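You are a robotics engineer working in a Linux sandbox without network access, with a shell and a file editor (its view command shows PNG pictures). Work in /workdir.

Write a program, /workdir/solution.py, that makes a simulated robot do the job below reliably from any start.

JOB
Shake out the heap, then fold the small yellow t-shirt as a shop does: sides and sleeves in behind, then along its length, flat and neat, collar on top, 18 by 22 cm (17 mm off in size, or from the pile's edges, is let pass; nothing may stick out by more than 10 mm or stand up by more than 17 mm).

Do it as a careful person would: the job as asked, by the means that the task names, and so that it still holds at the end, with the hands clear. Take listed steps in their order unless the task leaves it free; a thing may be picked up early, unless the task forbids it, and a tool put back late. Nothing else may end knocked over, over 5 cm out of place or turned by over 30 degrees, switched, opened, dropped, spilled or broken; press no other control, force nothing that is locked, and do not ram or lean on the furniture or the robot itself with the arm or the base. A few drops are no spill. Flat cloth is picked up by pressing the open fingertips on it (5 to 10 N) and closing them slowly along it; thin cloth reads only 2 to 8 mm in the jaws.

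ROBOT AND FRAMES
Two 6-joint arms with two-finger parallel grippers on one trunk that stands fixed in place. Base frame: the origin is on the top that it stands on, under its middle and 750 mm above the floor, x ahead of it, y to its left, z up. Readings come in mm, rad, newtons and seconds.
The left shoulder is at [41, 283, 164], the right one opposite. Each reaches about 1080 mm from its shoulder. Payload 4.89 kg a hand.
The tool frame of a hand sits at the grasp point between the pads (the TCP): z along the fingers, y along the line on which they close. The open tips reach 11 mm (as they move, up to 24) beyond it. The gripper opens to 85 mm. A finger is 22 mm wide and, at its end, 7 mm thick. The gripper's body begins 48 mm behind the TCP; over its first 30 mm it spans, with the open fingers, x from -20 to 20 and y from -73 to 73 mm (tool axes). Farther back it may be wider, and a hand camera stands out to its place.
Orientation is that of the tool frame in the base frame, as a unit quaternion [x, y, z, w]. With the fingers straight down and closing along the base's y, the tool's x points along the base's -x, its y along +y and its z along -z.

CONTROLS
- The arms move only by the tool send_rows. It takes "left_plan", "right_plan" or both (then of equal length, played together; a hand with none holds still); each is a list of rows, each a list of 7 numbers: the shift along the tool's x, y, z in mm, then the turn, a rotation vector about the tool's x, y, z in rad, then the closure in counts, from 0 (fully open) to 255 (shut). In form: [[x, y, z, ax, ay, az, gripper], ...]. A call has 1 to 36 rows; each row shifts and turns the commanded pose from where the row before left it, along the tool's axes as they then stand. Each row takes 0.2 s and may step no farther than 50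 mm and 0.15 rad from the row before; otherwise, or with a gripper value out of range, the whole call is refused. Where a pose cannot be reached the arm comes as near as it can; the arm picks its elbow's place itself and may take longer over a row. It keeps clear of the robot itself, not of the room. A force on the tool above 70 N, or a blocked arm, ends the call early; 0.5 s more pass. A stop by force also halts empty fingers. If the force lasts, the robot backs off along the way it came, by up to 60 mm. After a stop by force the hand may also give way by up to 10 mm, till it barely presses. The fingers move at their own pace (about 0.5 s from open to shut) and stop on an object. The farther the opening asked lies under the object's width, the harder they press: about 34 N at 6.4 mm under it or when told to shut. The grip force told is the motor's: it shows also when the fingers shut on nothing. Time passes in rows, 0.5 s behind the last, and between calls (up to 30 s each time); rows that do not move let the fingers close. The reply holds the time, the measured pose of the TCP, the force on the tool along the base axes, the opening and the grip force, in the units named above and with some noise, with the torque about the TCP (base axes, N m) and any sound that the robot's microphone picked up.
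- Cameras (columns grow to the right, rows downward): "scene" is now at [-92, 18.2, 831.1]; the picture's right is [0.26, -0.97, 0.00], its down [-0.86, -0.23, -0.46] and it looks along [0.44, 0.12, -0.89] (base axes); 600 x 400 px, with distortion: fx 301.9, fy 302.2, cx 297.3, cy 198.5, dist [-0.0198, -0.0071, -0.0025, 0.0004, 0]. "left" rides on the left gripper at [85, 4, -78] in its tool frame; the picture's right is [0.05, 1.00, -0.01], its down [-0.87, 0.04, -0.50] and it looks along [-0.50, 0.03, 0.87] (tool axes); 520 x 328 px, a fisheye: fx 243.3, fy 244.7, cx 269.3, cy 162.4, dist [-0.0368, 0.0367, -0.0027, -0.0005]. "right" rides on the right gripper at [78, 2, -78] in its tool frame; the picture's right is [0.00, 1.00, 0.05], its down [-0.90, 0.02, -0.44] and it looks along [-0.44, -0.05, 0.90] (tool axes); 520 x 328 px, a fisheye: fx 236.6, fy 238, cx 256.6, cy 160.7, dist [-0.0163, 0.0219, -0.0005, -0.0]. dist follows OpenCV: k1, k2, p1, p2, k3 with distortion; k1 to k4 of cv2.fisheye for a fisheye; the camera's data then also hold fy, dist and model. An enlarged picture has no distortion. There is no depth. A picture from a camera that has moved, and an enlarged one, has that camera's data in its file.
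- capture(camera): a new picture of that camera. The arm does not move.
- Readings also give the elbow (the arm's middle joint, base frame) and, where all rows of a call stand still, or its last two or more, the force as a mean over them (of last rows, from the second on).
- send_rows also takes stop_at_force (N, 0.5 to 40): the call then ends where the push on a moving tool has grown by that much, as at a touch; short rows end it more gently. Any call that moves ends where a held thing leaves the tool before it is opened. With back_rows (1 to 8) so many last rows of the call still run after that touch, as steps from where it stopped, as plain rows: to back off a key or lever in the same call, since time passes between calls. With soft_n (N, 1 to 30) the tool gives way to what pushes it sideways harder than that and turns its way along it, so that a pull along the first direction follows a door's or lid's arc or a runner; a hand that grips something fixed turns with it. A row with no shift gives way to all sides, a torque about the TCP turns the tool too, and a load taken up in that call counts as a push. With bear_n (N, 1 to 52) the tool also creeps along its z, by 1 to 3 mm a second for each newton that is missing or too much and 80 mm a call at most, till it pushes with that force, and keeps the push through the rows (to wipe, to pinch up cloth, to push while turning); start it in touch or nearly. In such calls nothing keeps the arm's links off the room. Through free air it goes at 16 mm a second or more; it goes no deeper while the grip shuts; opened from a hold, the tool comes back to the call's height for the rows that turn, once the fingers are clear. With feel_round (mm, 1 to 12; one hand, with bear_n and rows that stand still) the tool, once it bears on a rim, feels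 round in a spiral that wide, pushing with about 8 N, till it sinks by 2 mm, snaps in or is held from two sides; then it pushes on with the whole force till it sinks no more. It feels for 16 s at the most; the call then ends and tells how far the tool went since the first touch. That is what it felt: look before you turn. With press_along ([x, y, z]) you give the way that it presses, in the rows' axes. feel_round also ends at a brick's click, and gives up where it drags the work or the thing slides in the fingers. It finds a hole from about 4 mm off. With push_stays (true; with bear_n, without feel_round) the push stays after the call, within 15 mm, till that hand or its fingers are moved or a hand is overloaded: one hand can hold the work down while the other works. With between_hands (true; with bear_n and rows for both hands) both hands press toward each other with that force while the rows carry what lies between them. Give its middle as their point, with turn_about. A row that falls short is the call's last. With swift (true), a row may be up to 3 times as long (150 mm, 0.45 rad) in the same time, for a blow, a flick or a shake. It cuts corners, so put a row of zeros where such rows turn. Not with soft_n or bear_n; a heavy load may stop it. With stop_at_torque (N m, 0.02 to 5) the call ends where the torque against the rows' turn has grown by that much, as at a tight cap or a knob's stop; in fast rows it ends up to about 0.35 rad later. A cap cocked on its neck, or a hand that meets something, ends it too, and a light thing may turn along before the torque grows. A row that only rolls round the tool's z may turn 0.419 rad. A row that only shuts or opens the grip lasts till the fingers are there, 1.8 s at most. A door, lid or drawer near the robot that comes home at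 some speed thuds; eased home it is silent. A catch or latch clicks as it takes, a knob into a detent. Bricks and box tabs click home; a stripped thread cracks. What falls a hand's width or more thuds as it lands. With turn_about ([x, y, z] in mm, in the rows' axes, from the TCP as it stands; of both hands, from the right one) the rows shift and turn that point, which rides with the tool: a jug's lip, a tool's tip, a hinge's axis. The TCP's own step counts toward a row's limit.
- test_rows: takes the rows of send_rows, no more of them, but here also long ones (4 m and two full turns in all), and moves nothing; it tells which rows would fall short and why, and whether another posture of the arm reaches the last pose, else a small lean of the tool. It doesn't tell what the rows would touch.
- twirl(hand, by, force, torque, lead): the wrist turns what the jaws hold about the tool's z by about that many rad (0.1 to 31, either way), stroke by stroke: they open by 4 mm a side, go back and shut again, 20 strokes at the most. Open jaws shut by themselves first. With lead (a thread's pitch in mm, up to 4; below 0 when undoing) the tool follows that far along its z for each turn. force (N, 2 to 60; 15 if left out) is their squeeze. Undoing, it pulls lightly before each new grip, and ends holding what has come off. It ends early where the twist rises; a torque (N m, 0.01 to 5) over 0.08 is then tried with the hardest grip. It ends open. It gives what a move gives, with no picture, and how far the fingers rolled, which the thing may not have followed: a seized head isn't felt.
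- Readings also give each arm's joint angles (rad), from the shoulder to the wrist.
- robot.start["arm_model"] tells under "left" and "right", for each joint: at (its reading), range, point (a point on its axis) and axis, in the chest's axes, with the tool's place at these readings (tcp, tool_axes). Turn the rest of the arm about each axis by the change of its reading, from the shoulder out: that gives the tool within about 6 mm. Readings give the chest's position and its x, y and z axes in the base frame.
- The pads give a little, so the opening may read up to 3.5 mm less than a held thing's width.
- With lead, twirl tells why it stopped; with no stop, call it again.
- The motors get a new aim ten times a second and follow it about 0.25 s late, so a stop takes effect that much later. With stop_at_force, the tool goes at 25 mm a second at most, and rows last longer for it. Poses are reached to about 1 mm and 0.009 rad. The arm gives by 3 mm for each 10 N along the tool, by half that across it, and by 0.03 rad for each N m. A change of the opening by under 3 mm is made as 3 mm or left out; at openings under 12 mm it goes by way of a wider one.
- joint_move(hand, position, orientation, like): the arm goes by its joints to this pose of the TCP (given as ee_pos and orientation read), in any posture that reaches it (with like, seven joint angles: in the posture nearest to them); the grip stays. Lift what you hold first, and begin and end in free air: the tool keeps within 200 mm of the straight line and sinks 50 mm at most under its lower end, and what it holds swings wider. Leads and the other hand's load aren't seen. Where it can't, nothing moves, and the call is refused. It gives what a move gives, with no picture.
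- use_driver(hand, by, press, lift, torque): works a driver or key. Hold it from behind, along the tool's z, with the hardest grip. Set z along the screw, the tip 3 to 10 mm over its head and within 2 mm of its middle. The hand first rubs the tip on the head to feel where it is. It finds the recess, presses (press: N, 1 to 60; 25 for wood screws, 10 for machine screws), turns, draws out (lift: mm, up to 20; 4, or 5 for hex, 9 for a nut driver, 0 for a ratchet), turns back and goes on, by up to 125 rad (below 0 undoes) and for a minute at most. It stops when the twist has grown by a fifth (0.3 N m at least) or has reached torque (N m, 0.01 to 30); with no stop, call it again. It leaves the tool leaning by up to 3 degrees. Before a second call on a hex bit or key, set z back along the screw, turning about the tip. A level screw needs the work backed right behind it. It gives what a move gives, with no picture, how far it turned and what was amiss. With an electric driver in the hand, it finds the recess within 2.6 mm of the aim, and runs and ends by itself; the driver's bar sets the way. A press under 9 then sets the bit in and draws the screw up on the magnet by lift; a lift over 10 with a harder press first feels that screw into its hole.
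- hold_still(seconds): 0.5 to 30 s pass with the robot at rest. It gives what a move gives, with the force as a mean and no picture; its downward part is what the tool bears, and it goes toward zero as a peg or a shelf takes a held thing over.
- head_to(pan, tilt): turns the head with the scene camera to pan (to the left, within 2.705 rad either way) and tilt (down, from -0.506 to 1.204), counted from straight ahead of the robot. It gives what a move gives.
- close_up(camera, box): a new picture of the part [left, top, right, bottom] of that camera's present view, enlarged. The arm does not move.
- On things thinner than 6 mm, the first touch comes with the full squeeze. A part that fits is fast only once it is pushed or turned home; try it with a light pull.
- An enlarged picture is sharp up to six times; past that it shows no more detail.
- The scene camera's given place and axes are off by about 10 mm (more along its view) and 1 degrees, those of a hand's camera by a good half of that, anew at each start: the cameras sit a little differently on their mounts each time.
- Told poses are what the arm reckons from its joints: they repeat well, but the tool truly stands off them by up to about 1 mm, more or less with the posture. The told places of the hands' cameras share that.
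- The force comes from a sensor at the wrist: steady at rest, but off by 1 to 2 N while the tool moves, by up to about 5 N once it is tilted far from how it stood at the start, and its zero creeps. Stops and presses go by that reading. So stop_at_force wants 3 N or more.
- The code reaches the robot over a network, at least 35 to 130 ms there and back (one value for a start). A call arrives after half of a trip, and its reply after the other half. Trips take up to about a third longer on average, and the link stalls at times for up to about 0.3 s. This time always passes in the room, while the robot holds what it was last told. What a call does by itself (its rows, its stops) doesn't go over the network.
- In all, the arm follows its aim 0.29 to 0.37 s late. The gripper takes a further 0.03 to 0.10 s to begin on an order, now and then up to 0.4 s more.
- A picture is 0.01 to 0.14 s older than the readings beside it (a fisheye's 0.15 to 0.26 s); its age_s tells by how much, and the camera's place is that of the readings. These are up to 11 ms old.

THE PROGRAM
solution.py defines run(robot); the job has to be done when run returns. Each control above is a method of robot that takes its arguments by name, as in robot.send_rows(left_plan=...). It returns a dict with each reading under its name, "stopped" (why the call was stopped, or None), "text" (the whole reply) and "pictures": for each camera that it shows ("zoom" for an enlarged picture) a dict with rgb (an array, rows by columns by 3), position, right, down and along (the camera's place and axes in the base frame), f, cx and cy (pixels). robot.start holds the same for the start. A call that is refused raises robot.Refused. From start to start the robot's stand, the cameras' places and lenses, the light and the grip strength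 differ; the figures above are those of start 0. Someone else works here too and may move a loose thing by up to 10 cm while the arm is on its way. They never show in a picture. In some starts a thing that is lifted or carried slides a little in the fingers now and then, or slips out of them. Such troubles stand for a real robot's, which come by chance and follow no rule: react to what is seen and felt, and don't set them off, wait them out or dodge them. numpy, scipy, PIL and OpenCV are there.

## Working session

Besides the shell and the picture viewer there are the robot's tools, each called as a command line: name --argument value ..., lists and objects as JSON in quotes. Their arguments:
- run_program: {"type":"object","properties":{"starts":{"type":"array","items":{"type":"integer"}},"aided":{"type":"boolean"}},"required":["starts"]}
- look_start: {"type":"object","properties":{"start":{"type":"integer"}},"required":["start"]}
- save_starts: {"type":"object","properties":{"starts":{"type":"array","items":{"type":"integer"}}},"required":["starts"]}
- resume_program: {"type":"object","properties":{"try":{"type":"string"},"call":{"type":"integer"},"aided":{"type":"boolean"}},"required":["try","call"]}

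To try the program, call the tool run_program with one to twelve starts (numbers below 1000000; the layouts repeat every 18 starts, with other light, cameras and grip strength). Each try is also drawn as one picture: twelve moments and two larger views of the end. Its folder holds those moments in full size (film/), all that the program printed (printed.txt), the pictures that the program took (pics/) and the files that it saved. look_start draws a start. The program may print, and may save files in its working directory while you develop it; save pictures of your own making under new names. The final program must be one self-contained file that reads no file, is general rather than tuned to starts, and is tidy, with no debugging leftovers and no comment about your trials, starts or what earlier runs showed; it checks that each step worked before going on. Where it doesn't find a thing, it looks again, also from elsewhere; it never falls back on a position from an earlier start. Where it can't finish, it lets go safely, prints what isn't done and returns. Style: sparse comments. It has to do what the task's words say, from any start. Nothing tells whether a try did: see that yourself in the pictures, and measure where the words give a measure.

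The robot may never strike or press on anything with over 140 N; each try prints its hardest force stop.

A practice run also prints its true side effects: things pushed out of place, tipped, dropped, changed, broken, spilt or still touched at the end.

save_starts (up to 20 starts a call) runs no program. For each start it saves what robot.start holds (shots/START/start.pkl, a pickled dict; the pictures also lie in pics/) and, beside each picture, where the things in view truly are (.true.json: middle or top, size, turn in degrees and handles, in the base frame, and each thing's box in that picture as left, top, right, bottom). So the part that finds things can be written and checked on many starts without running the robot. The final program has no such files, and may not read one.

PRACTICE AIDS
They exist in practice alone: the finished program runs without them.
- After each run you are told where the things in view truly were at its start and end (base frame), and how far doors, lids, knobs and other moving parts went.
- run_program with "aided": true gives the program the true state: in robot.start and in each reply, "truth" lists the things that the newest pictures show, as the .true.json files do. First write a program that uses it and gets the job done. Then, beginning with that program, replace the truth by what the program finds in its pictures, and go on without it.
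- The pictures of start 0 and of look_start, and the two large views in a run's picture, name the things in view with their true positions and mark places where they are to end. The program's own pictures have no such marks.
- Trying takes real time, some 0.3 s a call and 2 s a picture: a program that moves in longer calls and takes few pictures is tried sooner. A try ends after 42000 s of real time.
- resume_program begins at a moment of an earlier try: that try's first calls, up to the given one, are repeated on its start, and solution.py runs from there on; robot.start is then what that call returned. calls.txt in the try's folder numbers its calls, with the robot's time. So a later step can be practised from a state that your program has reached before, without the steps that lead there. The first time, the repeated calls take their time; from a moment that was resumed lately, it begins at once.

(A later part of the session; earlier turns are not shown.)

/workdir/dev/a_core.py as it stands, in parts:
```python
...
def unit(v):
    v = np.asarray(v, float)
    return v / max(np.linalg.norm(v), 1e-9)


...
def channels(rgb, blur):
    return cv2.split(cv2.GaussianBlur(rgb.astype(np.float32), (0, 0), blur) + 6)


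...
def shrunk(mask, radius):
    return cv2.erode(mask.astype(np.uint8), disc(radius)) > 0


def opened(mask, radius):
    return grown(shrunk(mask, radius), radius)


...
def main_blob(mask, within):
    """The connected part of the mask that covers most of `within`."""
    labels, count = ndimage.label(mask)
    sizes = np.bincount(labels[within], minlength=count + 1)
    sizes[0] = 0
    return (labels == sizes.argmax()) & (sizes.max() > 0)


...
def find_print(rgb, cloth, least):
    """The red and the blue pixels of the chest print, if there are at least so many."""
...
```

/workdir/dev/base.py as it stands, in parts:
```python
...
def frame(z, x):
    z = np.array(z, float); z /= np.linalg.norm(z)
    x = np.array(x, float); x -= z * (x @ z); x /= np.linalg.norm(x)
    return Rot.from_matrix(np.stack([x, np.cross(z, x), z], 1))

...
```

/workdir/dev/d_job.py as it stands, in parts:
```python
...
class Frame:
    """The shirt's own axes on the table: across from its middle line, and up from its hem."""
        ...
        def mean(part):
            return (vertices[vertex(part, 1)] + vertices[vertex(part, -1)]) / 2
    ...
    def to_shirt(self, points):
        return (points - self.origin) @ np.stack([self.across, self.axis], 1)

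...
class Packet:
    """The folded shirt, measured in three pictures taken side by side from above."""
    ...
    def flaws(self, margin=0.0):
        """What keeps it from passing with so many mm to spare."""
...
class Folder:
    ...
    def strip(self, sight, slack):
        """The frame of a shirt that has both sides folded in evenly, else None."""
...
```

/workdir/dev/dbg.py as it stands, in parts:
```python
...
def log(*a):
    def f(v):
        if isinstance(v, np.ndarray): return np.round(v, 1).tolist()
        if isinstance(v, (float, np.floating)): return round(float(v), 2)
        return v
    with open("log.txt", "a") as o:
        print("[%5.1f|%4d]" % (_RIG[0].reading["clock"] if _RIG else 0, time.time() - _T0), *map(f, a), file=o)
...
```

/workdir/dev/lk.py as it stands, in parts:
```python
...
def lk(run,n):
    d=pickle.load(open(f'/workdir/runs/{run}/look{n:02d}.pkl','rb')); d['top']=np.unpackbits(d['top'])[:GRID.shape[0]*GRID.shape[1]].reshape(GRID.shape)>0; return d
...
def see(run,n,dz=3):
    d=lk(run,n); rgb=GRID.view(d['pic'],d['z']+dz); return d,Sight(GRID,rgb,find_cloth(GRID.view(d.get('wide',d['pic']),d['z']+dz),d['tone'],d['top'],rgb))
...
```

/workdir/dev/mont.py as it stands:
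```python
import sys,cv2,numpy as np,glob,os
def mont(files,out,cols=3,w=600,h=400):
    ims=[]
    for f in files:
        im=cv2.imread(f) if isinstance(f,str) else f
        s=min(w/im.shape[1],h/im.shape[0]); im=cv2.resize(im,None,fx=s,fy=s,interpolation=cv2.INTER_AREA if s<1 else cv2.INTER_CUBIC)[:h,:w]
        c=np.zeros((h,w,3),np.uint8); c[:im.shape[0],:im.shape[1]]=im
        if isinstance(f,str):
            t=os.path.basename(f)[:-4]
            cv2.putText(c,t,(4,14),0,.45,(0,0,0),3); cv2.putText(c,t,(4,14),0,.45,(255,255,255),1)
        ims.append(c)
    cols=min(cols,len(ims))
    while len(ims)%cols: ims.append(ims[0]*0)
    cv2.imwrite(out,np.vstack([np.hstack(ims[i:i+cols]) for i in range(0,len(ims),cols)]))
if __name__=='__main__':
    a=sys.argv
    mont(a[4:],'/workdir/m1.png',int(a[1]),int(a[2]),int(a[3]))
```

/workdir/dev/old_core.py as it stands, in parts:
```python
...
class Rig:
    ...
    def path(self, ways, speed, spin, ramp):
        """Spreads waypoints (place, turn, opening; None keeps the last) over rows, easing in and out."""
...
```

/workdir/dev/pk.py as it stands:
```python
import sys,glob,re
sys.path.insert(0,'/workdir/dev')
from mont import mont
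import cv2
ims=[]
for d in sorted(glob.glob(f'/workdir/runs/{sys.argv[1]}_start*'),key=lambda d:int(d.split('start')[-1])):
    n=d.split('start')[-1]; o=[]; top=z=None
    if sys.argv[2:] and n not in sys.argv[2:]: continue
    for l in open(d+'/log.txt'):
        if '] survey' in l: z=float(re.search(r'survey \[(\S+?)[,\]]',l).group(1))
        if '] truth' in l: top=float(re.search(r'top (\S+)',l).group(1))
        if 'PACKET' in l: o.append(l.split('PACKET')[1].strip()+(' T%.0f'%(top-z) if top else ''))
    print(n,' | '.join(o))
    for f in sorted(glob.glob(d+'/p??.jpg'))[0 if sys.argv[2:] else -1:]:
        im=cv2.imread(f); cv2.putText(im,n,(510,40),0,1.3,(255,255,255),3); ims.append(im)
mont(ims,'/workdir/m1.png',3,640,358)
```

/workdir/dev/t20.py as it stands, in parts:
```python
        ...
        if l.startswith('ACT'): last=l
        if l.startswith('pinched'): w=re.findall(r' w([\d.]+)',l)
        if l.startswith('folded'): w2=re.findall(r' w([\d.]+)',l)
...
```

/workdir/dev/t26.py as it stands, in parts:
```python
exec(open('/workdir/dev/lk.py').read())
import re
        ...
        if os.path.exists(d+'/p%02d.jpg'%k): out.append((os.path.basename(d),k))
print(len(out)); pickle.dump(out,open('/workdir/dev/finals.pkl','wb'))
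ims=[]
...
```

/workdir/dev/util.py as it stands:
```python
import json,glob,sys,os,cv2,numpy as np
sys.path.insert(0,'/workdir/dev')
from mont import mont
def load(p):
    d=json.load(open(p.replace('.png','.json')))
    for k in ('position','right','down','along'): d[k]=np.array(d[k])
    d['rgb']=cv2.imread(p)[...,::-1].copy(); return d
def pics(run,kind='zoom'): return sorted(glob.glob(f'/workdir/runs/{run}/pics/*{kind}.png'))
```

View /workdir/m1.png

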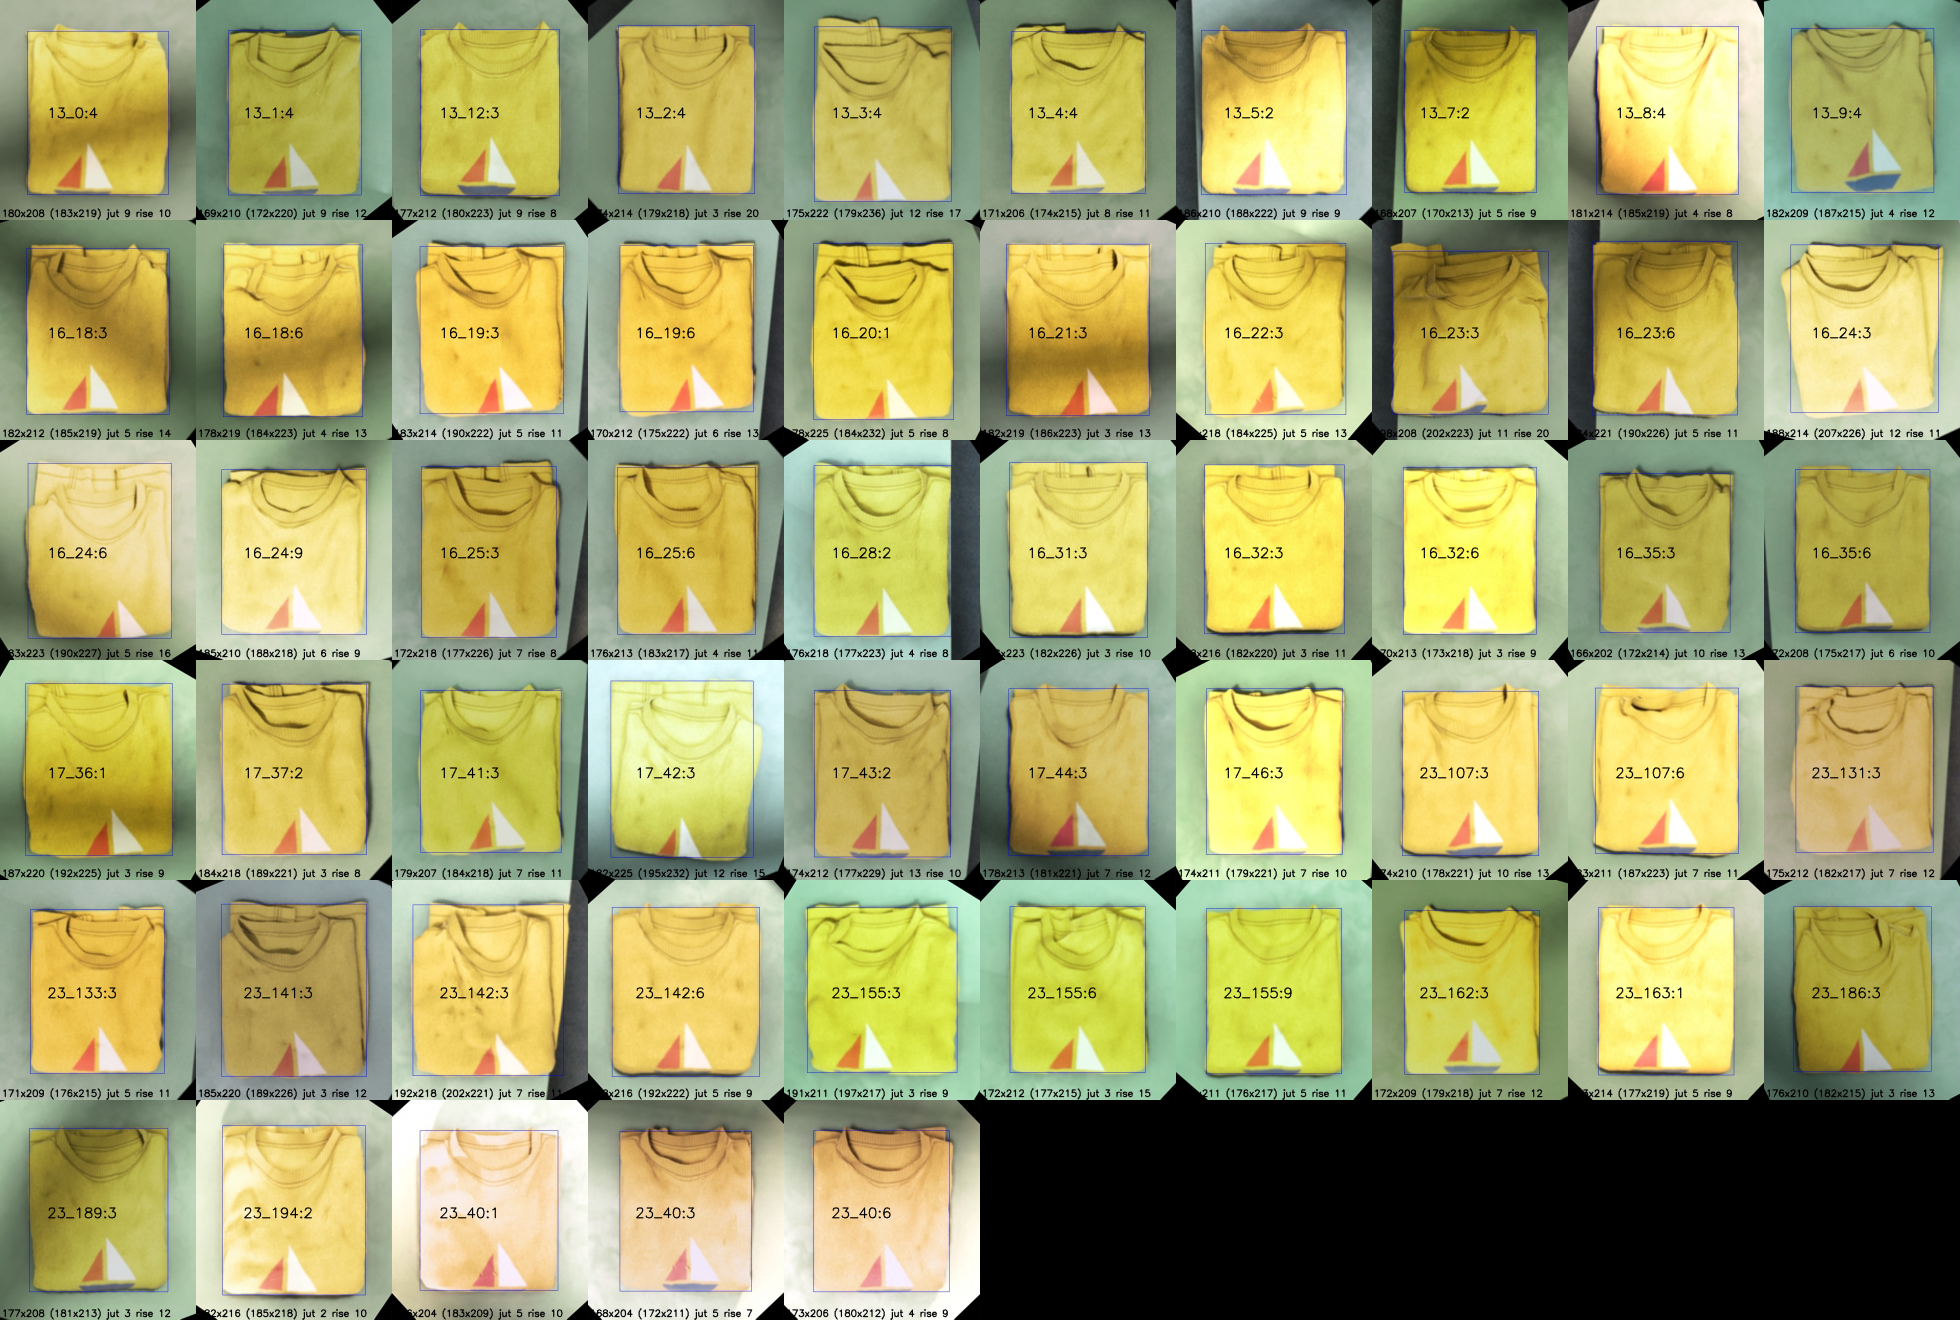

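```bash
cd /workdir && cat > dev/t27.py <<'E'
exec(open('/workdir/dev/lk.py').read())
import re,ast
F=pickle.load(open('/workdir/dev/finals.pkl','rb')); res=[]
for r,k in F:
    d=pickle.load(open(f'/workdir/runs/{r}/relief{k:02d}.pkl','rb'))
    L=[l[l.find(']')+2:].strip() for l in open(f'/workdir/runs/{r}/log.txt')]
    n=0; truth=None
    for l in L:
        if l.startswith('ACT') and 'fold' in l: pts=np.array([ast.literal_eval(x) for x in re.findall(r'\[[-\d., ]+\]',l)][-4:])
        if l.startswith('truth'): truth=[np.array(ast.literal_eval(x)) for x in l.split()[1:3]]
        if l.startswith('PACKET'):
            n+=1
            if n==k: break
    axis=unit(pts[:2].mean(0)-pts[2:].mean(0))
    if 'look' not in d: continue
    _,s=see(r,d['look'],12)
    p=Packet(d['pics'],s,axis,d['z']); res.append((r,k,p,truth))
pickle.dump([(r,k,dict(rgb=p.sight.rgb,mask=p.sight.mask,xy=p.sight.grid.xy.astype(np.float32),origin=p.frame.origin,axis=p.frame.axis,edges=p.edges,relief=p.relief,flaws=p.flaws(2)),t) for r,k,p,t in res],open('/workdir/dev/packets.pkl','wb'))
print(len(res))
E
python dev/t27.py && cat > dev/t28.py <<'E'
exec(open('/workdir/dev/lk.py').read())
for r,k,p,t in pickle.load(open('/workdir/dev/packets.pkl','rb')):
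    fr=Frame(p['origin'],p['axis']); patch=find_print(p['rgb'],p['mask'],80)
    P=fr.to_shirt(p['xy'][patch].astype(float))
    if not len(P): print(r,k,'none'); continue
    top=P[:,1].max(); tip=P[P[:,1]>top-6].mean(0)
    (a,b),(c,d)=p['edges']
    s=''
    if t is not None:
        h=fr.to_shirt(t[0][:2,:2]); n=fr.to_shirt(t[1][:2]); s='nape %4.0f %4.0f  hem-nape %4.0f'%(n[0]-(a-b)/2,c-n[1],h[:,1].mean()-n[1])
    print('%-13s %d area %4d tip x %4.0f below edge %4.0f |'%(r,k,len(P),tip[0]-(a-b)/2,c-top),s,p['flaws'])
E
python dev/t28.py
```

```text
55
013_start0    4 area  657 tip x   36 below edge    9 | nape    1  211  hem-nape    4 ['cloth sticks out']
013_start1    4 area  637 tip x   25 below edge    9 | nape    6 -196  hem-nape -419 ['cloth sticks out']
013_start12   3 area 1296 tip x    4 below edge    2 | nape  -16  197  hem-nape   -5 ['cloth sticks out']
013_start2    4 area  657 tip x   23 below edge    5 | nape   -8  198  hem-nape  -17 ['cloth stands up']
013_start3    4 area  405 tip x   23 below edge    1 | nape   22  195  hem-nape  -24 ['its size is off', 'cloth sticks out', 'cloth stands up']
013_start4    4 area  588 tip x   22 below edge   10 | nape    5 -206  hem-nape -411 ['cloth sticks out']
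013_start5    2 area 1165 tip x   16 below edge    1 | nape   10  204  hem-nape   -1 ['cloth sticks out']
013_start7    2 area  622 tip x   19 below edge   10 | nape   24 -211  hem-nape -408 []
013_start8    4 area  763 tip x   19 below edge    1 | nape    7  196  hem-nape  -11 []
013_start9    4 area 1677 tip x   -8 below edge    1 | nape   13  193  hem-nape    3 []
016_start18   3 area  601 tip x   30 below edge    7 | nape    3  197  hem-nape  -11 []
016_start18   6 area  635 tip x   36 below edge    1 | nape   -2  192  hem-nape  -22 []
016_start19   3 area  627 tip x    4 below edge    1 | nape   16  193  hem-nape  -14 []
016_start19   6 area  559 tip x    9 below edge    1 | nape   16  193  hem-nape  -16 []
016_start20   1 area  410 tip x    9 below edge    1 | nape    9  198  hem-nape  -26 []
016_start21   3 area  718 tip x    6 below edge    0 | nape   -0  197  hem-nape  -19 []
016_start22   3 area  602 tip x   17 below edge    1 | nape   13  199  hem-nape  -19 []
016_start23   3 area  670 tip x   34 below edge    4 | nape  -12  188  hem-nape  -14 ['its size is off', 'cloth sticks out', 'cloth stands up']
016_start23   6 area  568 tip x   21 below edge    5 | nape  -14  201  hem-nape  -12 []
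016_start24   3 area  419 tip x   11 below edge    4 | nape   19  200  hem-nape  -18 ['its size is off', 'cloth sticks out']
016_start24   6 area  353 tip x  -10 below edge    1 | nape    1  191  hem-nape  -34 ['cloth stands up']
016_start24   9 area  428 tip x   21 below edge    8 | nape   -9  208  hem-nape   -3 []
016_start25   3 area  704 tip x   19 below edge    2 | nape    7  198  hem-nape  -20 []
016_start25   6 area  703 tip x   18 below edge    3 | nape   19  212  hem-nape    1 []
016_start28   2 area  616 tip x   18 below edge    2 | nape   -2  204  hem-nape   -9 []
016_start31   3 area  633 tip x   10 below edge    6 | nape  -15  198  hem-nape  -19 []
016_start32   3 area  643 tip x   19 below edge    6 | nape   -2  199  hem-nape  -19 []
016_start32   6 area  554 tip x   20 below edge    7 | nape    2  199  hem-nape  -12 []
016_start35   3 area  896 tip x   10 below edge    1 | nape   -8  202  hem-nape   -2 ['its size is off', 'cloth sticks out']
016_start35   6 area  587 tip x   16 below edge    8 | nape    1  199  hem-nape   -9 []
017_start36   1 area  739 tip x    1 below edge   -1 |  []
017_start37   2 area  634 tip x   11 below edge    1 |  []
017_start41   3 area  635 tip x   13 below edge    5 |  []
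017_start42   3 area  311 tip x   19 below edge    2 |  ['cloth sticks out']
017_start43   2 area  704 tip x   22 below edge   10 |  ['cloth sticks out']
017_start44   3 area 1142 tip x    2 below edge    1 |  []
017_start46   3 area  598 tip x   15 below edge    6 |  ['cloth sticks out']
023_start107  3 area 1075 tip x   -3 below edge    1 |  ['cloth sticks out']
023_start107  6 area  952 tip x   -4 below edge    2 |  []
023_start131  3 area  492 tip x    9 below edge    2 |  []
023_start133  3 area  636 tip x   17 below edge    3 |  []
023_start141  3 area  581 tip x   13 below edge    0 |  []
023_start142  3 area  549 tip x    5 below edge    1 |  ['its size is off']
023_start142  6 area  644 tip x   22 below edge   10 |  []
023_start155  3 area  695 tip x   43 below edge    4 |  ['its size is off']
023_start155  6 area  626 tip x   22 below edge    4 |  ['cloth stands up']
023_start155  9 area  636 tip x   21 below edge    9 |  []
023_start162  3 area  844 tip x   12 below edge    4 |  []
023_start163  1 area  678 tip x   26 below edge    9 |  []
023_start186  3 area  592 tip x   15 below edge   -1 |  []
023_start189  3 area  965 tip x   -5 below edge    1 |  []
023_start194  2 area  620 tip x   27 below edge    7 |  []
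023_start40   1 area 1386 tip x    5 below edge    4 |  ['its size is off']
023_start40   3 area 2351 tip x   -6 below edge    1 |  ['its size is off']
023_start40   6 area 1495 tip x   -7 below edge    8 |  []
```

```bash
cd /workdir && cat > dev/t28.py <<'E'
exec(open('/workdir/dev/lk.py').read())
ims=[]
for r,k,p,t in pickle.load(open('/workdir/dev/packets.pkl','rb')):
    fr=Frame(p['origin'],-p['axis']); (b,a),(d,c)=p['edges']
    R,G,B=channels(p['rgb'],0.7); red=np.log(R/G); inner=shrunk(p['mask'],3)
    lo,hi=np.percentile(red[inner],(50,99.6))
    patch=main_blob(opened(inner&(red>(lo+hi)/2),1),inner)
    P=fr.to_shirt(p['xy'][patch].astype(float))
    top=P[:,1].max(); tip=P[P[:,1]>top-6].mean(0)
    s=''
    if t is not None:
        h=fr.to_shirt(t[0][:2,:2]); n=fr.to_shirt(t[1][:2]); s='nape %4.0f %4.0f  hem-nape %4.0f  tip-nape %4.0f'%(n[0]-(a-b)/2,c-n[1],h[:,1].mean()-n[1],n[1]-top)
    print('%-13s %d %.2f area %4d tip x %4.0f below edge %4.0f |'%(r,k,hi-lo,len(P),tip[0]-(a-b)/2,c-top),s,p['flaws'])
E
python dev/t28.py
```

```text
013_start0    4 0.57 area  603 tip x  -24 below edge  161 | nape   -1   -2  hem-nape   -4  tip-nape  163 ['cloth sticks out']
013_start1    4 0.59 area  579 tip x  -15 below edge  165 | nape   -6  406  hem-nape  419  tip-nape -242 ['cloth sticks out']
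013_start12   3 0.51 area  614 tip x   -9 below edge  156 | nape   16   16  hem-nape    5  tip-nape  140 ['cloth sticks out']
013_start2    4 0.51 area  630 tip x  -11 below edge  171 | nape    8   17  hem-nape   17  tip-nape  154 ['cloth stands up']
013_start3    4 0.43 area  392 tip x  -18 below edge  188 | nape  -22   28  hem-nape   24  tip-nape  161 ['its size is off', 'cloth sticks out', 'cloth stands up']
013_start4    4 0.51 area  562 tip x  -11 below edge  160 | nape   -5  412  hem-nape  411  tip-nape -252 ['cloth sticks out']
013_start5    2 0.37 area  623 tip x  -21 below edge  160 | nape  -10    7  hem-nape    1  tip-nape  152 ['cloth sticks out']
013_start7    2 0.56 area  581 tip x   -9 below edge  158 | nape  -24  418  hem-nape  408  tip-nape -260 []
013_start8    4 0.88 area  670 tip x   -7 below edge  173 | nape   -7   18  hem-nape   11  tip-nape  155 []
013_start9    4 0.52 area  551 tip x    4 below edge  150 | nape  -13   16  hem-nape   -3  tip-nape  134 []
016_start18   3 0.46 area  591 tip x  -18 below edge  167 | nape   -3   15  hem-nape   11  tip-nape  152 []
016_start18   6 0.60 area  561 tip x  -23 below edge  181 | nape    2   27  hem-nape   22  tip-nape  154 []
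016_start19   3 0.61 area  569 tip x    3 below edge  172 | nape  -16   20  hem-nape   14  tip-nape  152 []
016_start19   6 0.54 area  515 tip x   -1 below edge  175 | nape  -16   20  hem-nape   16  tip-nape  155 []
016_start20   1 0.53 area  371 tip x   -3 below edge  191 | nape   -9   26  hem-nape   26  tip-nape  164 []
016_start21   3 0.62 area  640 tip x    4 below edge  175 | nape    0   22  hem-nape   19  tip-nape  153 []
016_start22   3 0.46 area  593 tip x   -7 below edge  177 | nape  -13   17  hem-nape   19  tip-nape  159 []
016_start23   3 0.50 area  640 tip x  -21 below edge  167 | nape   12   20  hem-nape   14  tip-nape  146 ['its size is off', 'cloth sticks out', 'cloth stands up']
016_start23   6 0.48 area  558 tip x   -8 below edge  178 | nape   14   20  hem-nape   12  tip-nape  158 []
016_start24   3 0.29 area  569 tip x   -7 below edge  175 | nape  -19   15  hem-nape   18  tip-nape  160 ['its size is off', 'cloth sticks out']
016_start24   6 0.56 area  385 tip x   15 below edge  191 | nape   -1   32  hem-nape   34  tip-nape  159 ['cloth stands up']
016_start24   9 0.28 area  547 tip x  -10 below edge  166 | nape    9    2  hem-nape    3  tip-nape  164 []
016_start25   3 0.61 area  626 tip x   -8 below edge  178 | nape   -7   22  hem-nape   20  tip-nape  156 []
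016_start25   6 0.61 area  620 tip x   -8 below edge  172 | nape  -19    4  hem-nape   -1  tip-nape  168 []
016_start28   2 0.51 area  587 tip x   -8 below edge  178 | nape    2   15  hem-nape    9  tip-nape  163 []
016_start31   3 0.47 area  617 tip x    0 below edge  177 | nape   15   25  hem-nape   19  tip-nape  152 []
016_start32   3 0.60 area  590 tip x   -8 below edge  170 | nape    2   17  hem-nape   19  tip-nape  152 []
016_start32   6 0.52 area  529 tip x  -10 below edge  170 | nape   -2   14  hem-nape   12  tip-nape  156 []
016_start35   3 0.52 area  527 tip x   -6 below edge  155 | nape    8    0  hem-nape    2  tip-nape  155 ['its size is off', 'cloth sticks out']
016_start35   6 0.53 area  559 tip x   -4 below edge  161 | nape   -1    9  hem-nape    9  tip-nape  152 []
017_start36   1 0.75 area  629 tip x    8 below edge  181 |  []
017_start37   2 0.47 area  626 tip x   -2 below edge  177 |  []
017_start41   3 0.57 area  590 tip x   -5 below edge  161 |  []
017_start42   3 0.59 area  351 tip x  -10 below edge  192 |  ['cloth sticks out']
017_start43   2 0.50 area  678 tip x  -10 below edge  157 |  ['cloth sticks out']
017_start44   3 0.79 area  662 tip x  -10 below edge  162 |  []
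017_start46   3 0.55 area  552 tip x   -5 below edge  166 |  ['cloth sticks out']
023_start107  3 0.47 area  528 tip x   -4 below edge  158 |  ['cloth sticks out']
023_start107  6 0.52 area  559 tip x   -5 below edge  162 |  []
023_start131  3 0.33 area  545 tip x   -2 below edge  171 |  []
023_start133  3 0.56 area  581 tip x   -6 below edge  167 |  []
023_start141  3 0.47 area  552 tip x   -6 below edge  180 |  []
023_start142  3 0.48 area  520 tip x    1 below edge  185 |  ['its size is off']
023_start142  6 0.47 area  632 tip x  -11 below edge  167 |  []
023_start155  3 0.60 area  631 tip x  -29 below edge  165 |  ['its size is off']
023_start155  6 0.58 area  579 tip x   -9 below edge  172 |  ['cloth stands up']
023_start155  9 0.56 area  580 tip x   -9 below edge  165 |  []
023_start162  3 0.52 area  486 tip x   -8 below edge  157 |  []
023_start163  1 0.52 area  650 tip x  -14 below edge  165 |  []
023_start186  3 0.75 area  492 tip x   -7 below edge  174 |  []
023_start189  3 0.45 area  512 tip x    2 below edge  157 |  []
023_start194  2 0.43 area  626 tip x  -17 below edge  171 |  []
023_start40   1 0.55 area  568 tip x    3 below edge  160 |  ['its size is off']
023_start40   3 0.33 area  520 tip x   -2 below edge  154 |  ['its size is off']
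023_start40   6 0.30 area  529 tip x   -4 below edge  163 |  []
```

```bash
cd /workdir && python dev/pk.py 016; python - <<'E'
import glob,sys
sys.path.insert(0,'/workdir/dev')
from mont import mont
import cv2
ims=[]
for n in (141,186,162,131,163,107):
    f=sorted(glob.glob(f'/workdir/runs/023_start{n}/pics/*.png'))[-2:]
    ims+=[cv2.imread(x) for x in f]
mont(ims,'/workdir/m1.png',3,650,410)
E
```

```text
18 181x213 (185x219) jut 5 rise 15 T32 | 181x212 (186x218) jut 5 rise 13 T30 | 182x212 (185x219) jut 5 rise 14 T30 | 177x221 (182x226) jut 3 rise 16 T37 | 176x218 (183x225) jut 5 rise 14 T34 | 178x219 (184x223) jut 4 rise 13 T33
19 182x213 (191x222) jut 8 rise 12 T32 | 183x214 (190x221) jut 6 rise 12 T31 | 183x214 (190x222) jut 5 rise 11 T31 | 173x213 (178x222) jut 5 rise 17 T35 | 170x209 (176x218) jut 6 rise 14 T35 | 170x212 (175x222) jut 6 rise 13 T35
20 178x225 (184x232) jut 5 rise 8 T37
21 182x217 (185x220) jut 2 rise 15 T37 | 182x218 (186x221) jut 2 rise 14 T33 | 182x219 (186x223) jut 3 rise 13 T32
22 176x216 (183x221) jut 4 rise 13 T32 | 178x219 (184x225) jut 6 rise 13 T30 | 180x218 (184x225) jut 5 rise 13 T29
23 198x209 (202x220) jut 9 rise 23 T46 | 199x209 (202x221) jut 10 rise 16 T44 | 198x208 (202x223) jut 11 rise 20 T44 | 184x218 (188x223) jut 4 rise 15 T40 | 183x219 (188x222) jut 3 rise 14 T37 | 184x221 (190x226) jut 5 rise 11 T33
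24 188x212 (206x224) jut 11 rise 11 T31 | 188x212 (207x225) jut 11 rise 11 T30 | 188x214 (207x226) jut 12 rise 11 T30 | 182x221 (189x225) jut 5 rise 17 T33 | 182x222 (189x226) jut 5 rise 17 T32 | 183x223 (190x227) jut 5 rise 16 T32 | 183x210 (187x218) jut 6 rise 13 T36 | 184x209 (187x218) jut 6 rise 11 T31 | 185x210 (188x218) jut 6 rise 9 T31
25 172x218 (175x225) jut 6 rise 11 T32 | 173x218 (175x227) jut 7 rise 10 T32 | 172x218 (177x226) jut 7 rise 8 T31 | 179x215 (183x217) jut 3 rise 20 T45 | 179x215 (183x217) jut 3 rise 12 T33 | 176x213 (183x217) jut 4 rise 11 T30
28 176x219 (177x225) jut 4 rise 16 T39 | 176x218 (177x223) jut 4 rise 8 T34
31 175x223 (181x225) jut 3 rise 11 T35 | 176x223 (182x224) jut 3 rise 10 T27 | 176x223 (182x226) jut 3 rise 10 T27
32 178x216 (182x219) jut 2 rise 14 T30 | 178x216 (182x219) jut 3 rise 10 T28 | 178x216 (182x220) jut 3 rise 11 T27 | 170x213 (173x217) jut 3 rise 12 T30 | 170x212 (173x217) jut 3 rise 10 T30 | 170x213 (173x218) jut 3 rise 9 T29
35 170x206 (173x216) jut 8 rise 11 T32 | 170x206 (174x214) jut 6 rise 12 T32 | 166x202 (172x214) jut 10 rise 13 T32 | 171x209 (174x217) jut 6 rise 12 T29 | 172x208 (176x217) jut 6 rise 10 T29 | 172x208 (175x217) jut 6 rise 10 T28
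```

View /workdir/m1.png

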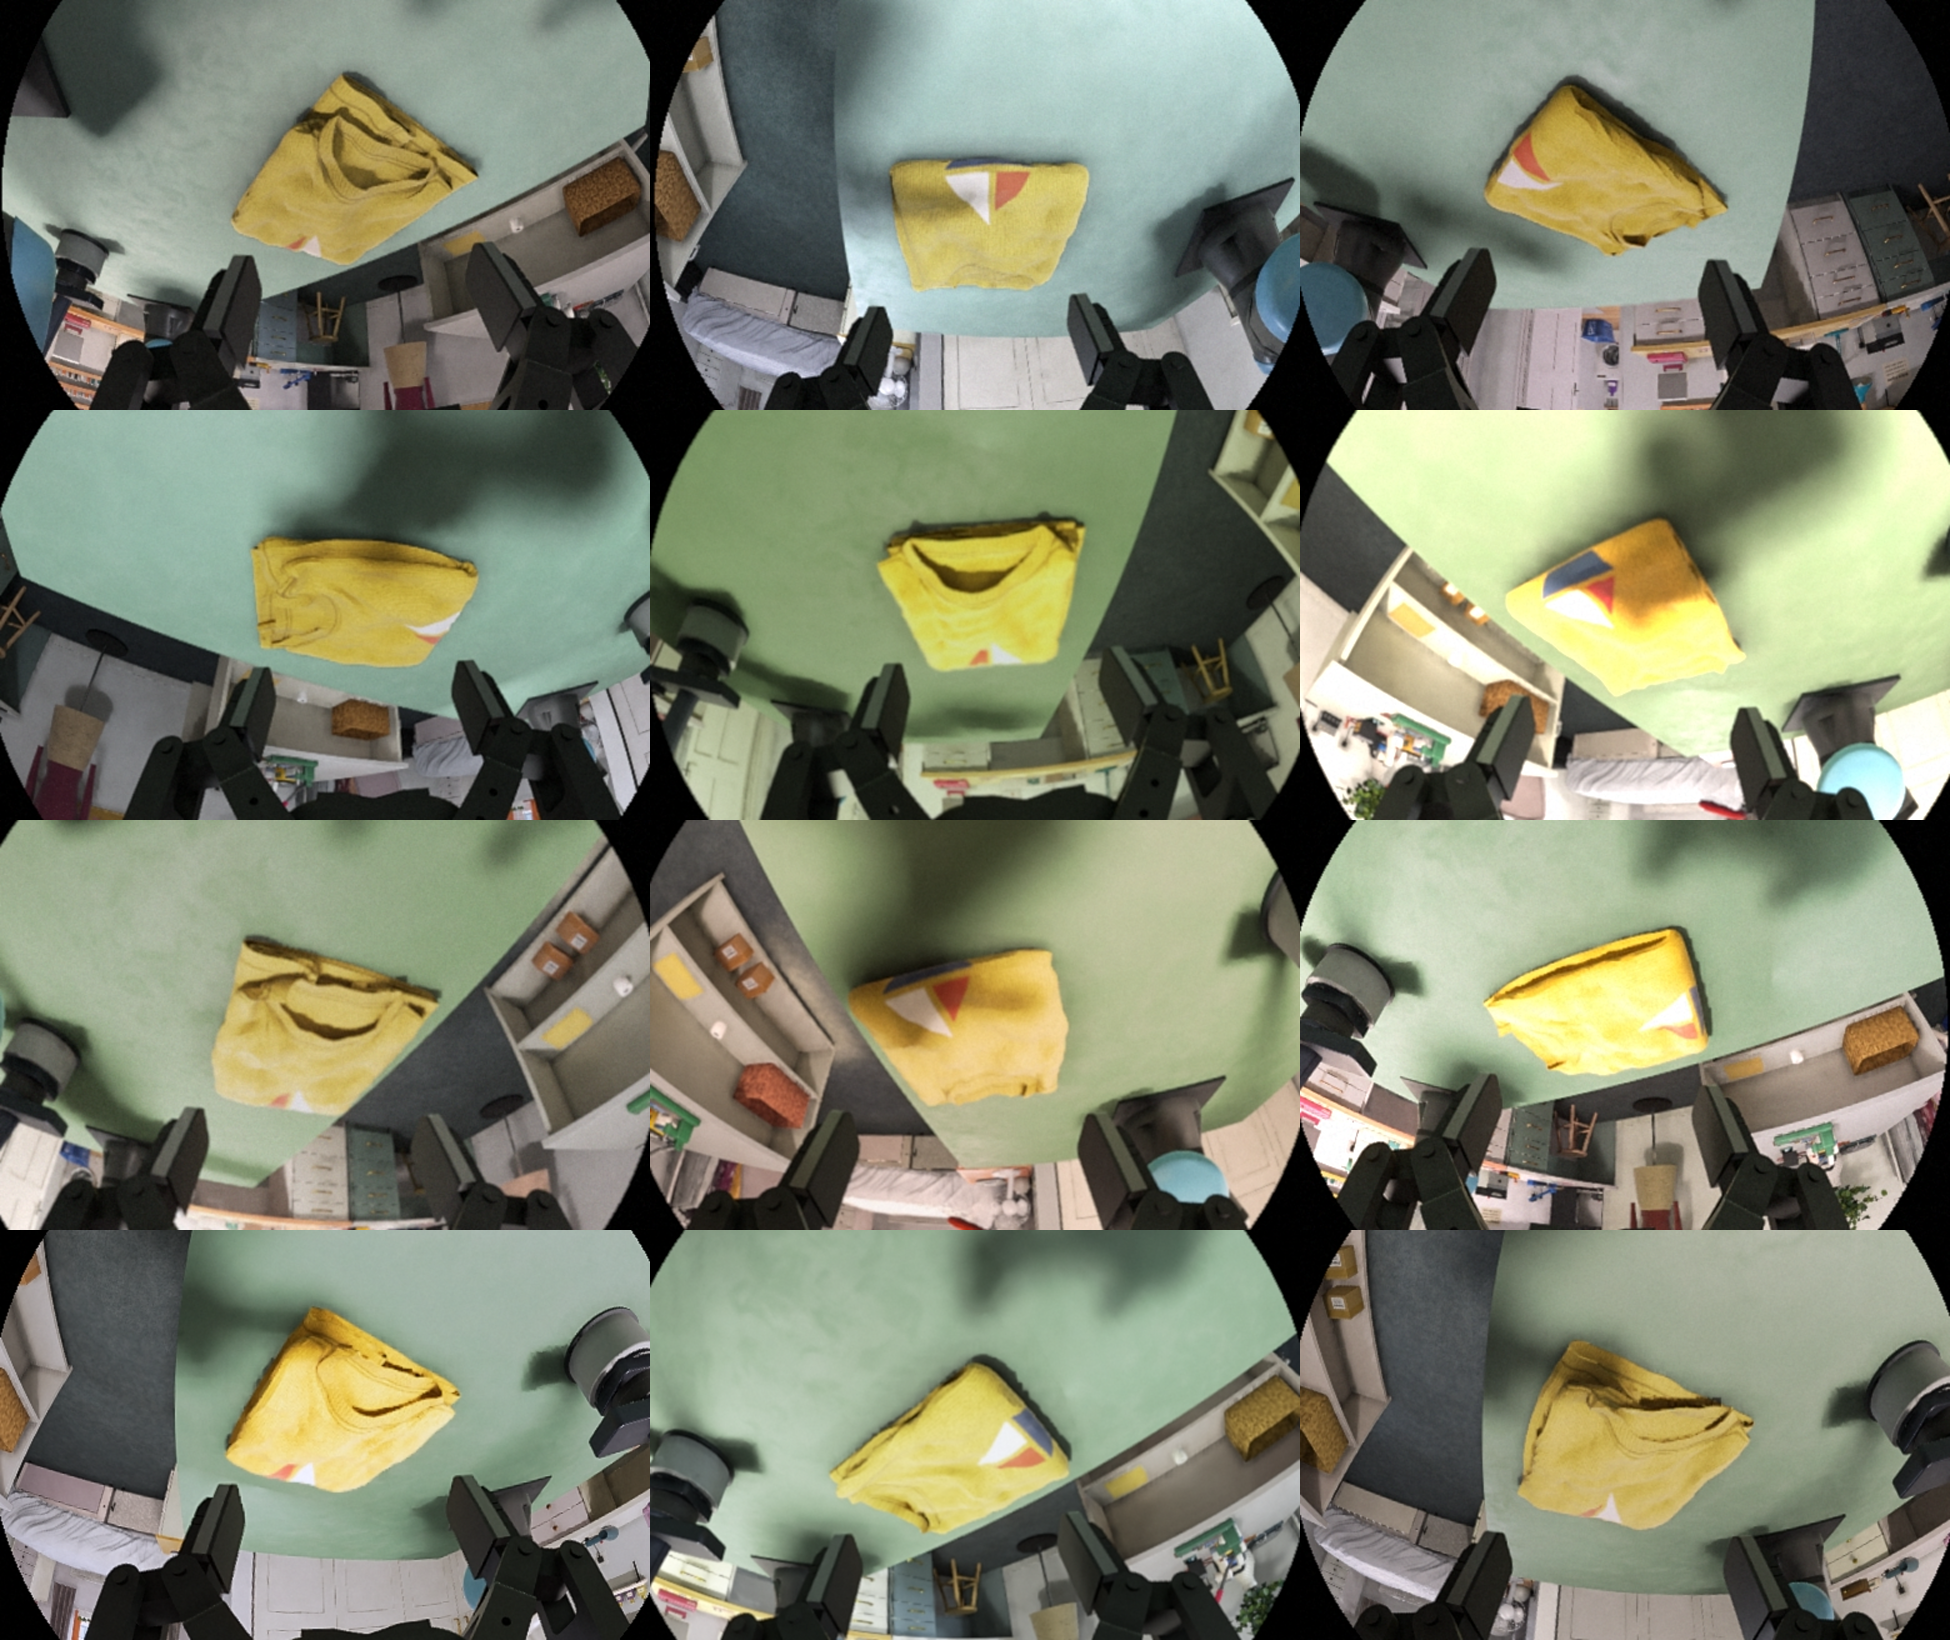

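```bash
cd /workdir && for r in 013_start0 016_start18 017_start36 023_start40; do grep -n "^LENGTH_FOLD\|top / 2\|Grip.at_edge(edge" runs/$r/solution.py; done; cat > dev/t29.py <<'E'
exec(open('/workdir/dev/lk.py').read())
import re
rows=[]
for r,k,p,t in pickle.load(open('/workdir/dev/packets.pkl','rb')):
    fr=Frame(p['origin'],-p['axis']); (b,a),(d,c)=p['edges']
    R,G,B=channels(p['rgb'],0.7); red=np.log(R/G); inner=shrunk(p['mask'],3)
    lo,hi=np.percentile(red[inner],(50,99.6))
    P=fr.to_shirt(p['xy'][main_blob(opened(inner&(red>(lo+hi)/2),1),inner)].astype(float))
    n=0
    for l in [l[l.find(']')+2:].strip() for l in open(f'/workdir/runs/{r}/log.txt')]:
        if l.startswith('top'): top=l
        if l.startswith('ACT'): last=l
        if l.startswith('pinched'): w=re.findall(r' w([\d.]+)',l)
        if l.startswith('folded'): w2=re.findall(r' w([\d.]+)',l)
        if l.startswith('PACKET'):
            n+=1
            if n==k: break
    rows.append((float(last.split()[3]),r,round(c-P[:,1].max()),round(c+d),round(a+b),' '.join(last.split()[4:6]),top[4:],w,w2))
for x in sorted(rows,key=lambda x:(x[0]>.25,x[0]>.55,x[1])): print(*x)
E
python dev/t29.py
```

```text
1118:        grips = [Grip.at_edge(edge, frame.axis, VAR["shoulder_bite"] + deeper, 0.08) for edge in frame.to_table(shoulders)]
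1186:        self.carry_out(self.length_plan(frame, shoulders, top / 2 - 3, deeper=DEEPER[self.tries]), sight, 0.5)
1114:LENGTH_FOLD = (0.75, 8.0, 12.0)
1146:        grips = [Grip.at_edge(edge, frame.axis, 28 + deeper, 0.08) for edge in frame.to_table(shoulders)]
1219:        _, held, ways = self.length_plan(frame, shoulders, top / 2, DEEPER[self.tries])
1134:LENGTH_FOLD = (0.75, 8.0, 12.0)
1166:        grips = [Grip.at_edge(edge, frame.axis, 28 + deeper, 0.08) for edge in frame.to_table(shoulders)]
1239:        _, held, ways = self.length_plan(frame, shoulders, top / 2 - 2, DEEPER[self.tries])
1159:LENGTH_FOLD = (0.75, 12.0, 20.0, 12.0)
1191:        grips = [Grip.at_edge(edge, frame.axis, 28 + deeper, 0.08) for edge in frame.to_table(shoulders)]
1264:        _, held, ways = self.length_plan(frame, shoulders, top / 2, DEEPER[self.tries])
0.0 013_start1 165 210 169 [0.0, 0.0] 440.19 [[68.0, 429.5], [-68.0, 428.5]] ['3.1', '4.8'] ['2.8', '4.5']
0.0 013_start5 160 211 186 [-0.4, 0.0] 435.95 [[68.0, 423.5], [-68.0, 426.5]] ['4.4', '2.0'] ['2.0', '2.0']
0.2 013_start7 158 207 167 [-0.2, 0.2] 428.21 [[68.0, 410.5], [-68.0, 421.5]] ['2.9', '7.2'] ['2.5', '2.5']
0.2 013_start9 150 209 182 [0.2, -0.2] 435.95 [[68.0, 419.5], [-68.0, 426.5]] ['2.8', '2.3'] ['2.8', '2.3']
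0.0 016_start19 175 213 170 [0.0, 0.2] 435.46 [[68.0, 431.5], [-68.0, 420.5]] ['7.3', '3.5'] ['2.1', '3.1']
0.0 016_start25 178 220 173 [0.0, -0.4] 435.73 [[68.0, 421.5], [-68.0, 419.5]] ['2.2', '3.2'] ['2.2', '2.9']
0.0 016_start25 172 216 179 [0.0, -0.4] 434.45 [[68.0, 424.5], [-68.0, 420.5]] ['2.5', '4.0'] ['2.5', '4.0']
0.0 016_start28 178 219 176 [0.0, 0.2] 440.1 [[68.0, 429.5], [-68.0, 417.5]] ['6.0', '3.6'] ['3.2', '3.6']
0.2 016_start35 155 202 166 [0.2, 0.0] 441.38 [[68.0, 429.5], [-68.0, 429.5]] ['3.0', '2.7'] ['2.7', '2.3']
0.2 017_start37 177 217 184 [0.2, -0.2] 430.22 [[68.0, 419.5], [-68.0, 410.5]] ['2.4', '7.1'] ['2.0', '4.1']
0.0 017_start41 161 207 180 [0.0, -0.4] 432.74 [[68.0, 421.5], [-68.0, 421.5]] ['1.9', '3.0'] ['1.9', '3.0']
0.0 017_start43 157 208 173 [0.0, -0.4] 436.07 [[68.0, 426.5], [-68.0, 421.5]] ['6.0', '4.4'] ['2.8', '4.0']
0.0 017_start46 166 210 174 [0.0, 0.2] 438.62 [[68.0, 429.5], [-68.0, 425.5]] ['2.8', '4.4'] ['2.4', '4.0']
0.0 023_start131 171 212 175 [0.0, -0.4] 438.22 [[68.0, 422.5], [-68.0, 427.5]] ['7.0', '3.1'] ['2.3', '3.1']
0.0 023_start133 167 209 171 [0.0, -0.4] 427.81 [[68.0, 415.5], [-68.0, 407.5]] ['3.7', '3.7'] ['3.7', '3.7']
0.2 023_start141 180 220 185 [0.2, 0.0] 436.96 [[68.0, 429.5], [-68.0, 420.5]] ['2.0', '5.6'] ['1.5', '2.7']
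0.0 023_start142 185 218 192 [0.0, 0.2] 443.64 [[68.0, 432.5], [-68.0, 430.5]] ['1.9', '3.7'] ['1.9', '3.7']
0.4 013_start0 161 209 180 [-0.4, 0.2] 437.95 [[68.0, 426.5], [-68.0, 422.5]] ['6.4', '4.4'] ['2.4', '4.4']
0.4 013_start12 156 212 177 [0.4, -0.2] 437.83 [[68.0, 420.5], [-68.0, 433.5]] ['5.1', '3.1'] ['2.0', '3.1']
0.3 013_start3 188 222 175 [0.0, -0.4] 435.64 [[68.0, 425.5], [-68.0, 418.5]] ['1.6', '2.9'] ['1.6', '2.9']
0.4 013_start4 160 206 170 [0.0, 0.4] 426.2 [[68.0, 413.5], [-68.0, 405.5]] ['3.2', '3.8'] ['3.2', '3.5']
0.3 016_start18 167 212 182 [0.0, 0.0] 435.49 [[68.0, 428.5], [-68.0, 421.5]] ['7.0', '3.7'] ['6.7', '3.0']
0.4 016_start18 181 219 177 [0.2, 0.2] 433.47 [[68.0, 418.5], [-68.0, 414.5]] ['6.7', '6.3'] ['3.3', '4.1']
0.4 016_start19 172 213 183 [0.2, 0.0] 424.89 [[68.0, 412.5], [-68.0, 395.5]] ['2.1', '4.9'] ['2.1', '4.9']
0.5 016_start21 175 218 182 [0.4, 0.0] 433.62 [[68.0, 416.5], [-68.0, 425.5]] ['2.4', '2.4'] ['2.4', '2.0']
0.4 016_start22 177 216 178 [0.0, 0.2] 436.69 [[68.0, 428.5], [-68.0, 427.5]] ['6.8', '3.6'] ['3.2', '3.2']
0.4 016_start23 167 208 198 [-0.4, 0.0] 420.64 [[68.0, 403.5], [-68.0, 409.5]] ['3.6', '7.2'] ['3.6', '2.4']
0.4 016_start23 178 221 184 [-0.4, 0.0] 436.96 [[68.0, 421.5], [-68.0, 420.5]] ['2.8', '3.6'] ['2.8', '3.6']
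0.4 016_start24 175 215 190 [0.2, 0.2] 433.93 [[68.0, 421.5], [-68.0, 416.5]] ['8.6', '2.3'] ['3.5', '2.3']
0.5 016_start24 166 210 185 [0.0, 0.4] 435.53 [[68.0, 425.5], [-68.0, 422.5]] ['4.7', '3.1'] ['3.9', '3.1']
0.3 016_start31 177 223 176 [0.0, 0.0] 437.83 [[68.0, 420.5], [-68.0, 432.5]] ['2.3', '2.3'] ['2.3', '2.1']
0.3 016_start32 170 216 178 [0.0, 0.0] 438.96 [[68.0, 424.5], [-68.0, 427.5]] ['7.0', '8.0'] ['3.2', '2.9']
0.3 016_start32 170 213 170 [0.0, 0.0] 437.96 [[68.0, 429.5], [-68.0, 423.5]] ['3.2', '5.1'] ['3.2', '4.5']
0.3 016_start35 161 208 172 [0.0, 0.0] 439.01 [[68.0, 425.5], [-68.0, 428.5]] ['5.3', '2.7'] ['4.6', '2.7']
0.5 017_start36 181 219 187 [0.4, -0.2] 427.36 [[68.0, 409.5], [-68.0, 413.5]] ['1.9', '6.5'] ['1.9', '6.5']
0.4 017_start42 192 225 181 [0.2, 0.2] 438.21 [[68.0, 423.5], [-68.0, 420.5]] ['3.6', '3.1'] ['3.6', '3.1']
0.3 017_start44 162 213 179 [0.0, 0.0] 440.27 [[68.0, 426.5], [-68.0, 426.5]] ['4.9', '4.9'] ['4.3', '4.0']
0.3 023_start107 158 209 174 [0.0, 0.0] 437.07 [[68.0, 423.5], [-68.0, 431.5]] ['3.6', '6.0'] ['3.6', '4.0']
0.3 023_start107 162 211 182 [0.0, 0.0] 440.92 [[68.0, 428.5], [-68.0, 430.5]] ['4.4', '2.8'] ['4.0', '2.8']
0.4 023_start142 167 216 188 [0.2, -0.2] 435.02 [[68.0, 424.5], [-68.0, 425.5]] ['3.0', '1.9'] ['3.0', '1.9']
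0.3 023_start155 165 210 190 [0.0, 0.0] 439.94 [[68.0, 427.5], [-68.0, 416.5]] ['2.8', '3.6'] ['2.8', '3.6']
0.3 023_start155 172 212 172 [0.0, 0.0] 426.49 [[68.0, 407.5], [-68.0, 414.5]] ['6.7', '8.1'] ['6.4', '4.5']
0.3 023_start155 165 211 172 [0.0, 0.0] 437.0 [[68.0, 423.5], [-68.0, 426.5]] ['6.4', '6.7'] ['2.8', '3.9']
0.4 023_start162 157 208 172 [0.2, 0.2] 435.15 [[68.0, 425.5], [-68.0, 425.5]] ['6.1', '6.8'] ['3.0', '3.0']
0.3 023_start163 165 214 173 [0.0, 0.0] 439.65 [[68.0, 425.5], [-68.0, 419.5]] ['7.6', '4.8'] ['4.0', '4.8']
0.3 023_start186 174 210 174 [0.0, 0.0] 439.96 [[68.0, 429.5], [-68.0, 425.5]] ['4.8', '4.4'] ['2.8', '3.6']
0.3 023_start189 157 208 177 [0.4, 0.0] 433.79 [[68.0, 420.5], [-68.0, 424.5]] ['7.7', '5.3'] ['3.3', '2.4']
0.3 023_start194 171 216 183 [0.0, 0.0] 437.53 [[68.0, 426.5], [-68.0, 425.5]] ['3.3', '3.3'] ['2.6', '3.3']
0.3 023_start40 160 203 176 [0.0, 0.0] 439.11 [[68.0, 422.5], [-68.0, 435.5]] ['4.9', '4.3'] ['4.0', '2.9']
0.3 023_start40 154 204 168 [0.0, 0.0] 431.01 [[68.0, 423.5], [-68.0, 418.5]] ['4.3', '5.9'] ['4.0', '3.2']
0.3 023_start40 163 206 172 [0.0, 0.0] 439.81 [[68.0, 426.5], [-68.0, 427.5]] ['8.5', '4.9'] ['3.2', '4.3']
0.6 013_start2 171 215 174 [-0.4, 0.0] 437.36 [[68.0, 423.5], [-68.0, 428.5]] ['6.5', '3.0'] ['1.9', '2.7']
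0.7 013_start8 173 214 182 [0.2, 0.0] 434.47 [[68.0, 419.5], [-68.0, 422.5]] ['3.6', '2.7'] ['3.6', '2.3']
0.6 016_start20 191 224 178 [0.0, 0.0] 443.38 [[68.0, 427.5], [-68.0, 427.5]] ['2.9', '3.6'] ['2.5', '3.6']
0.7 016_start24 191 223 182 [0.2, 0.0] 431.96 [[68.0, 417.5], [-68.0, 413.5]] ['2.7', '3.5'] ['2.3', '3.5']
```

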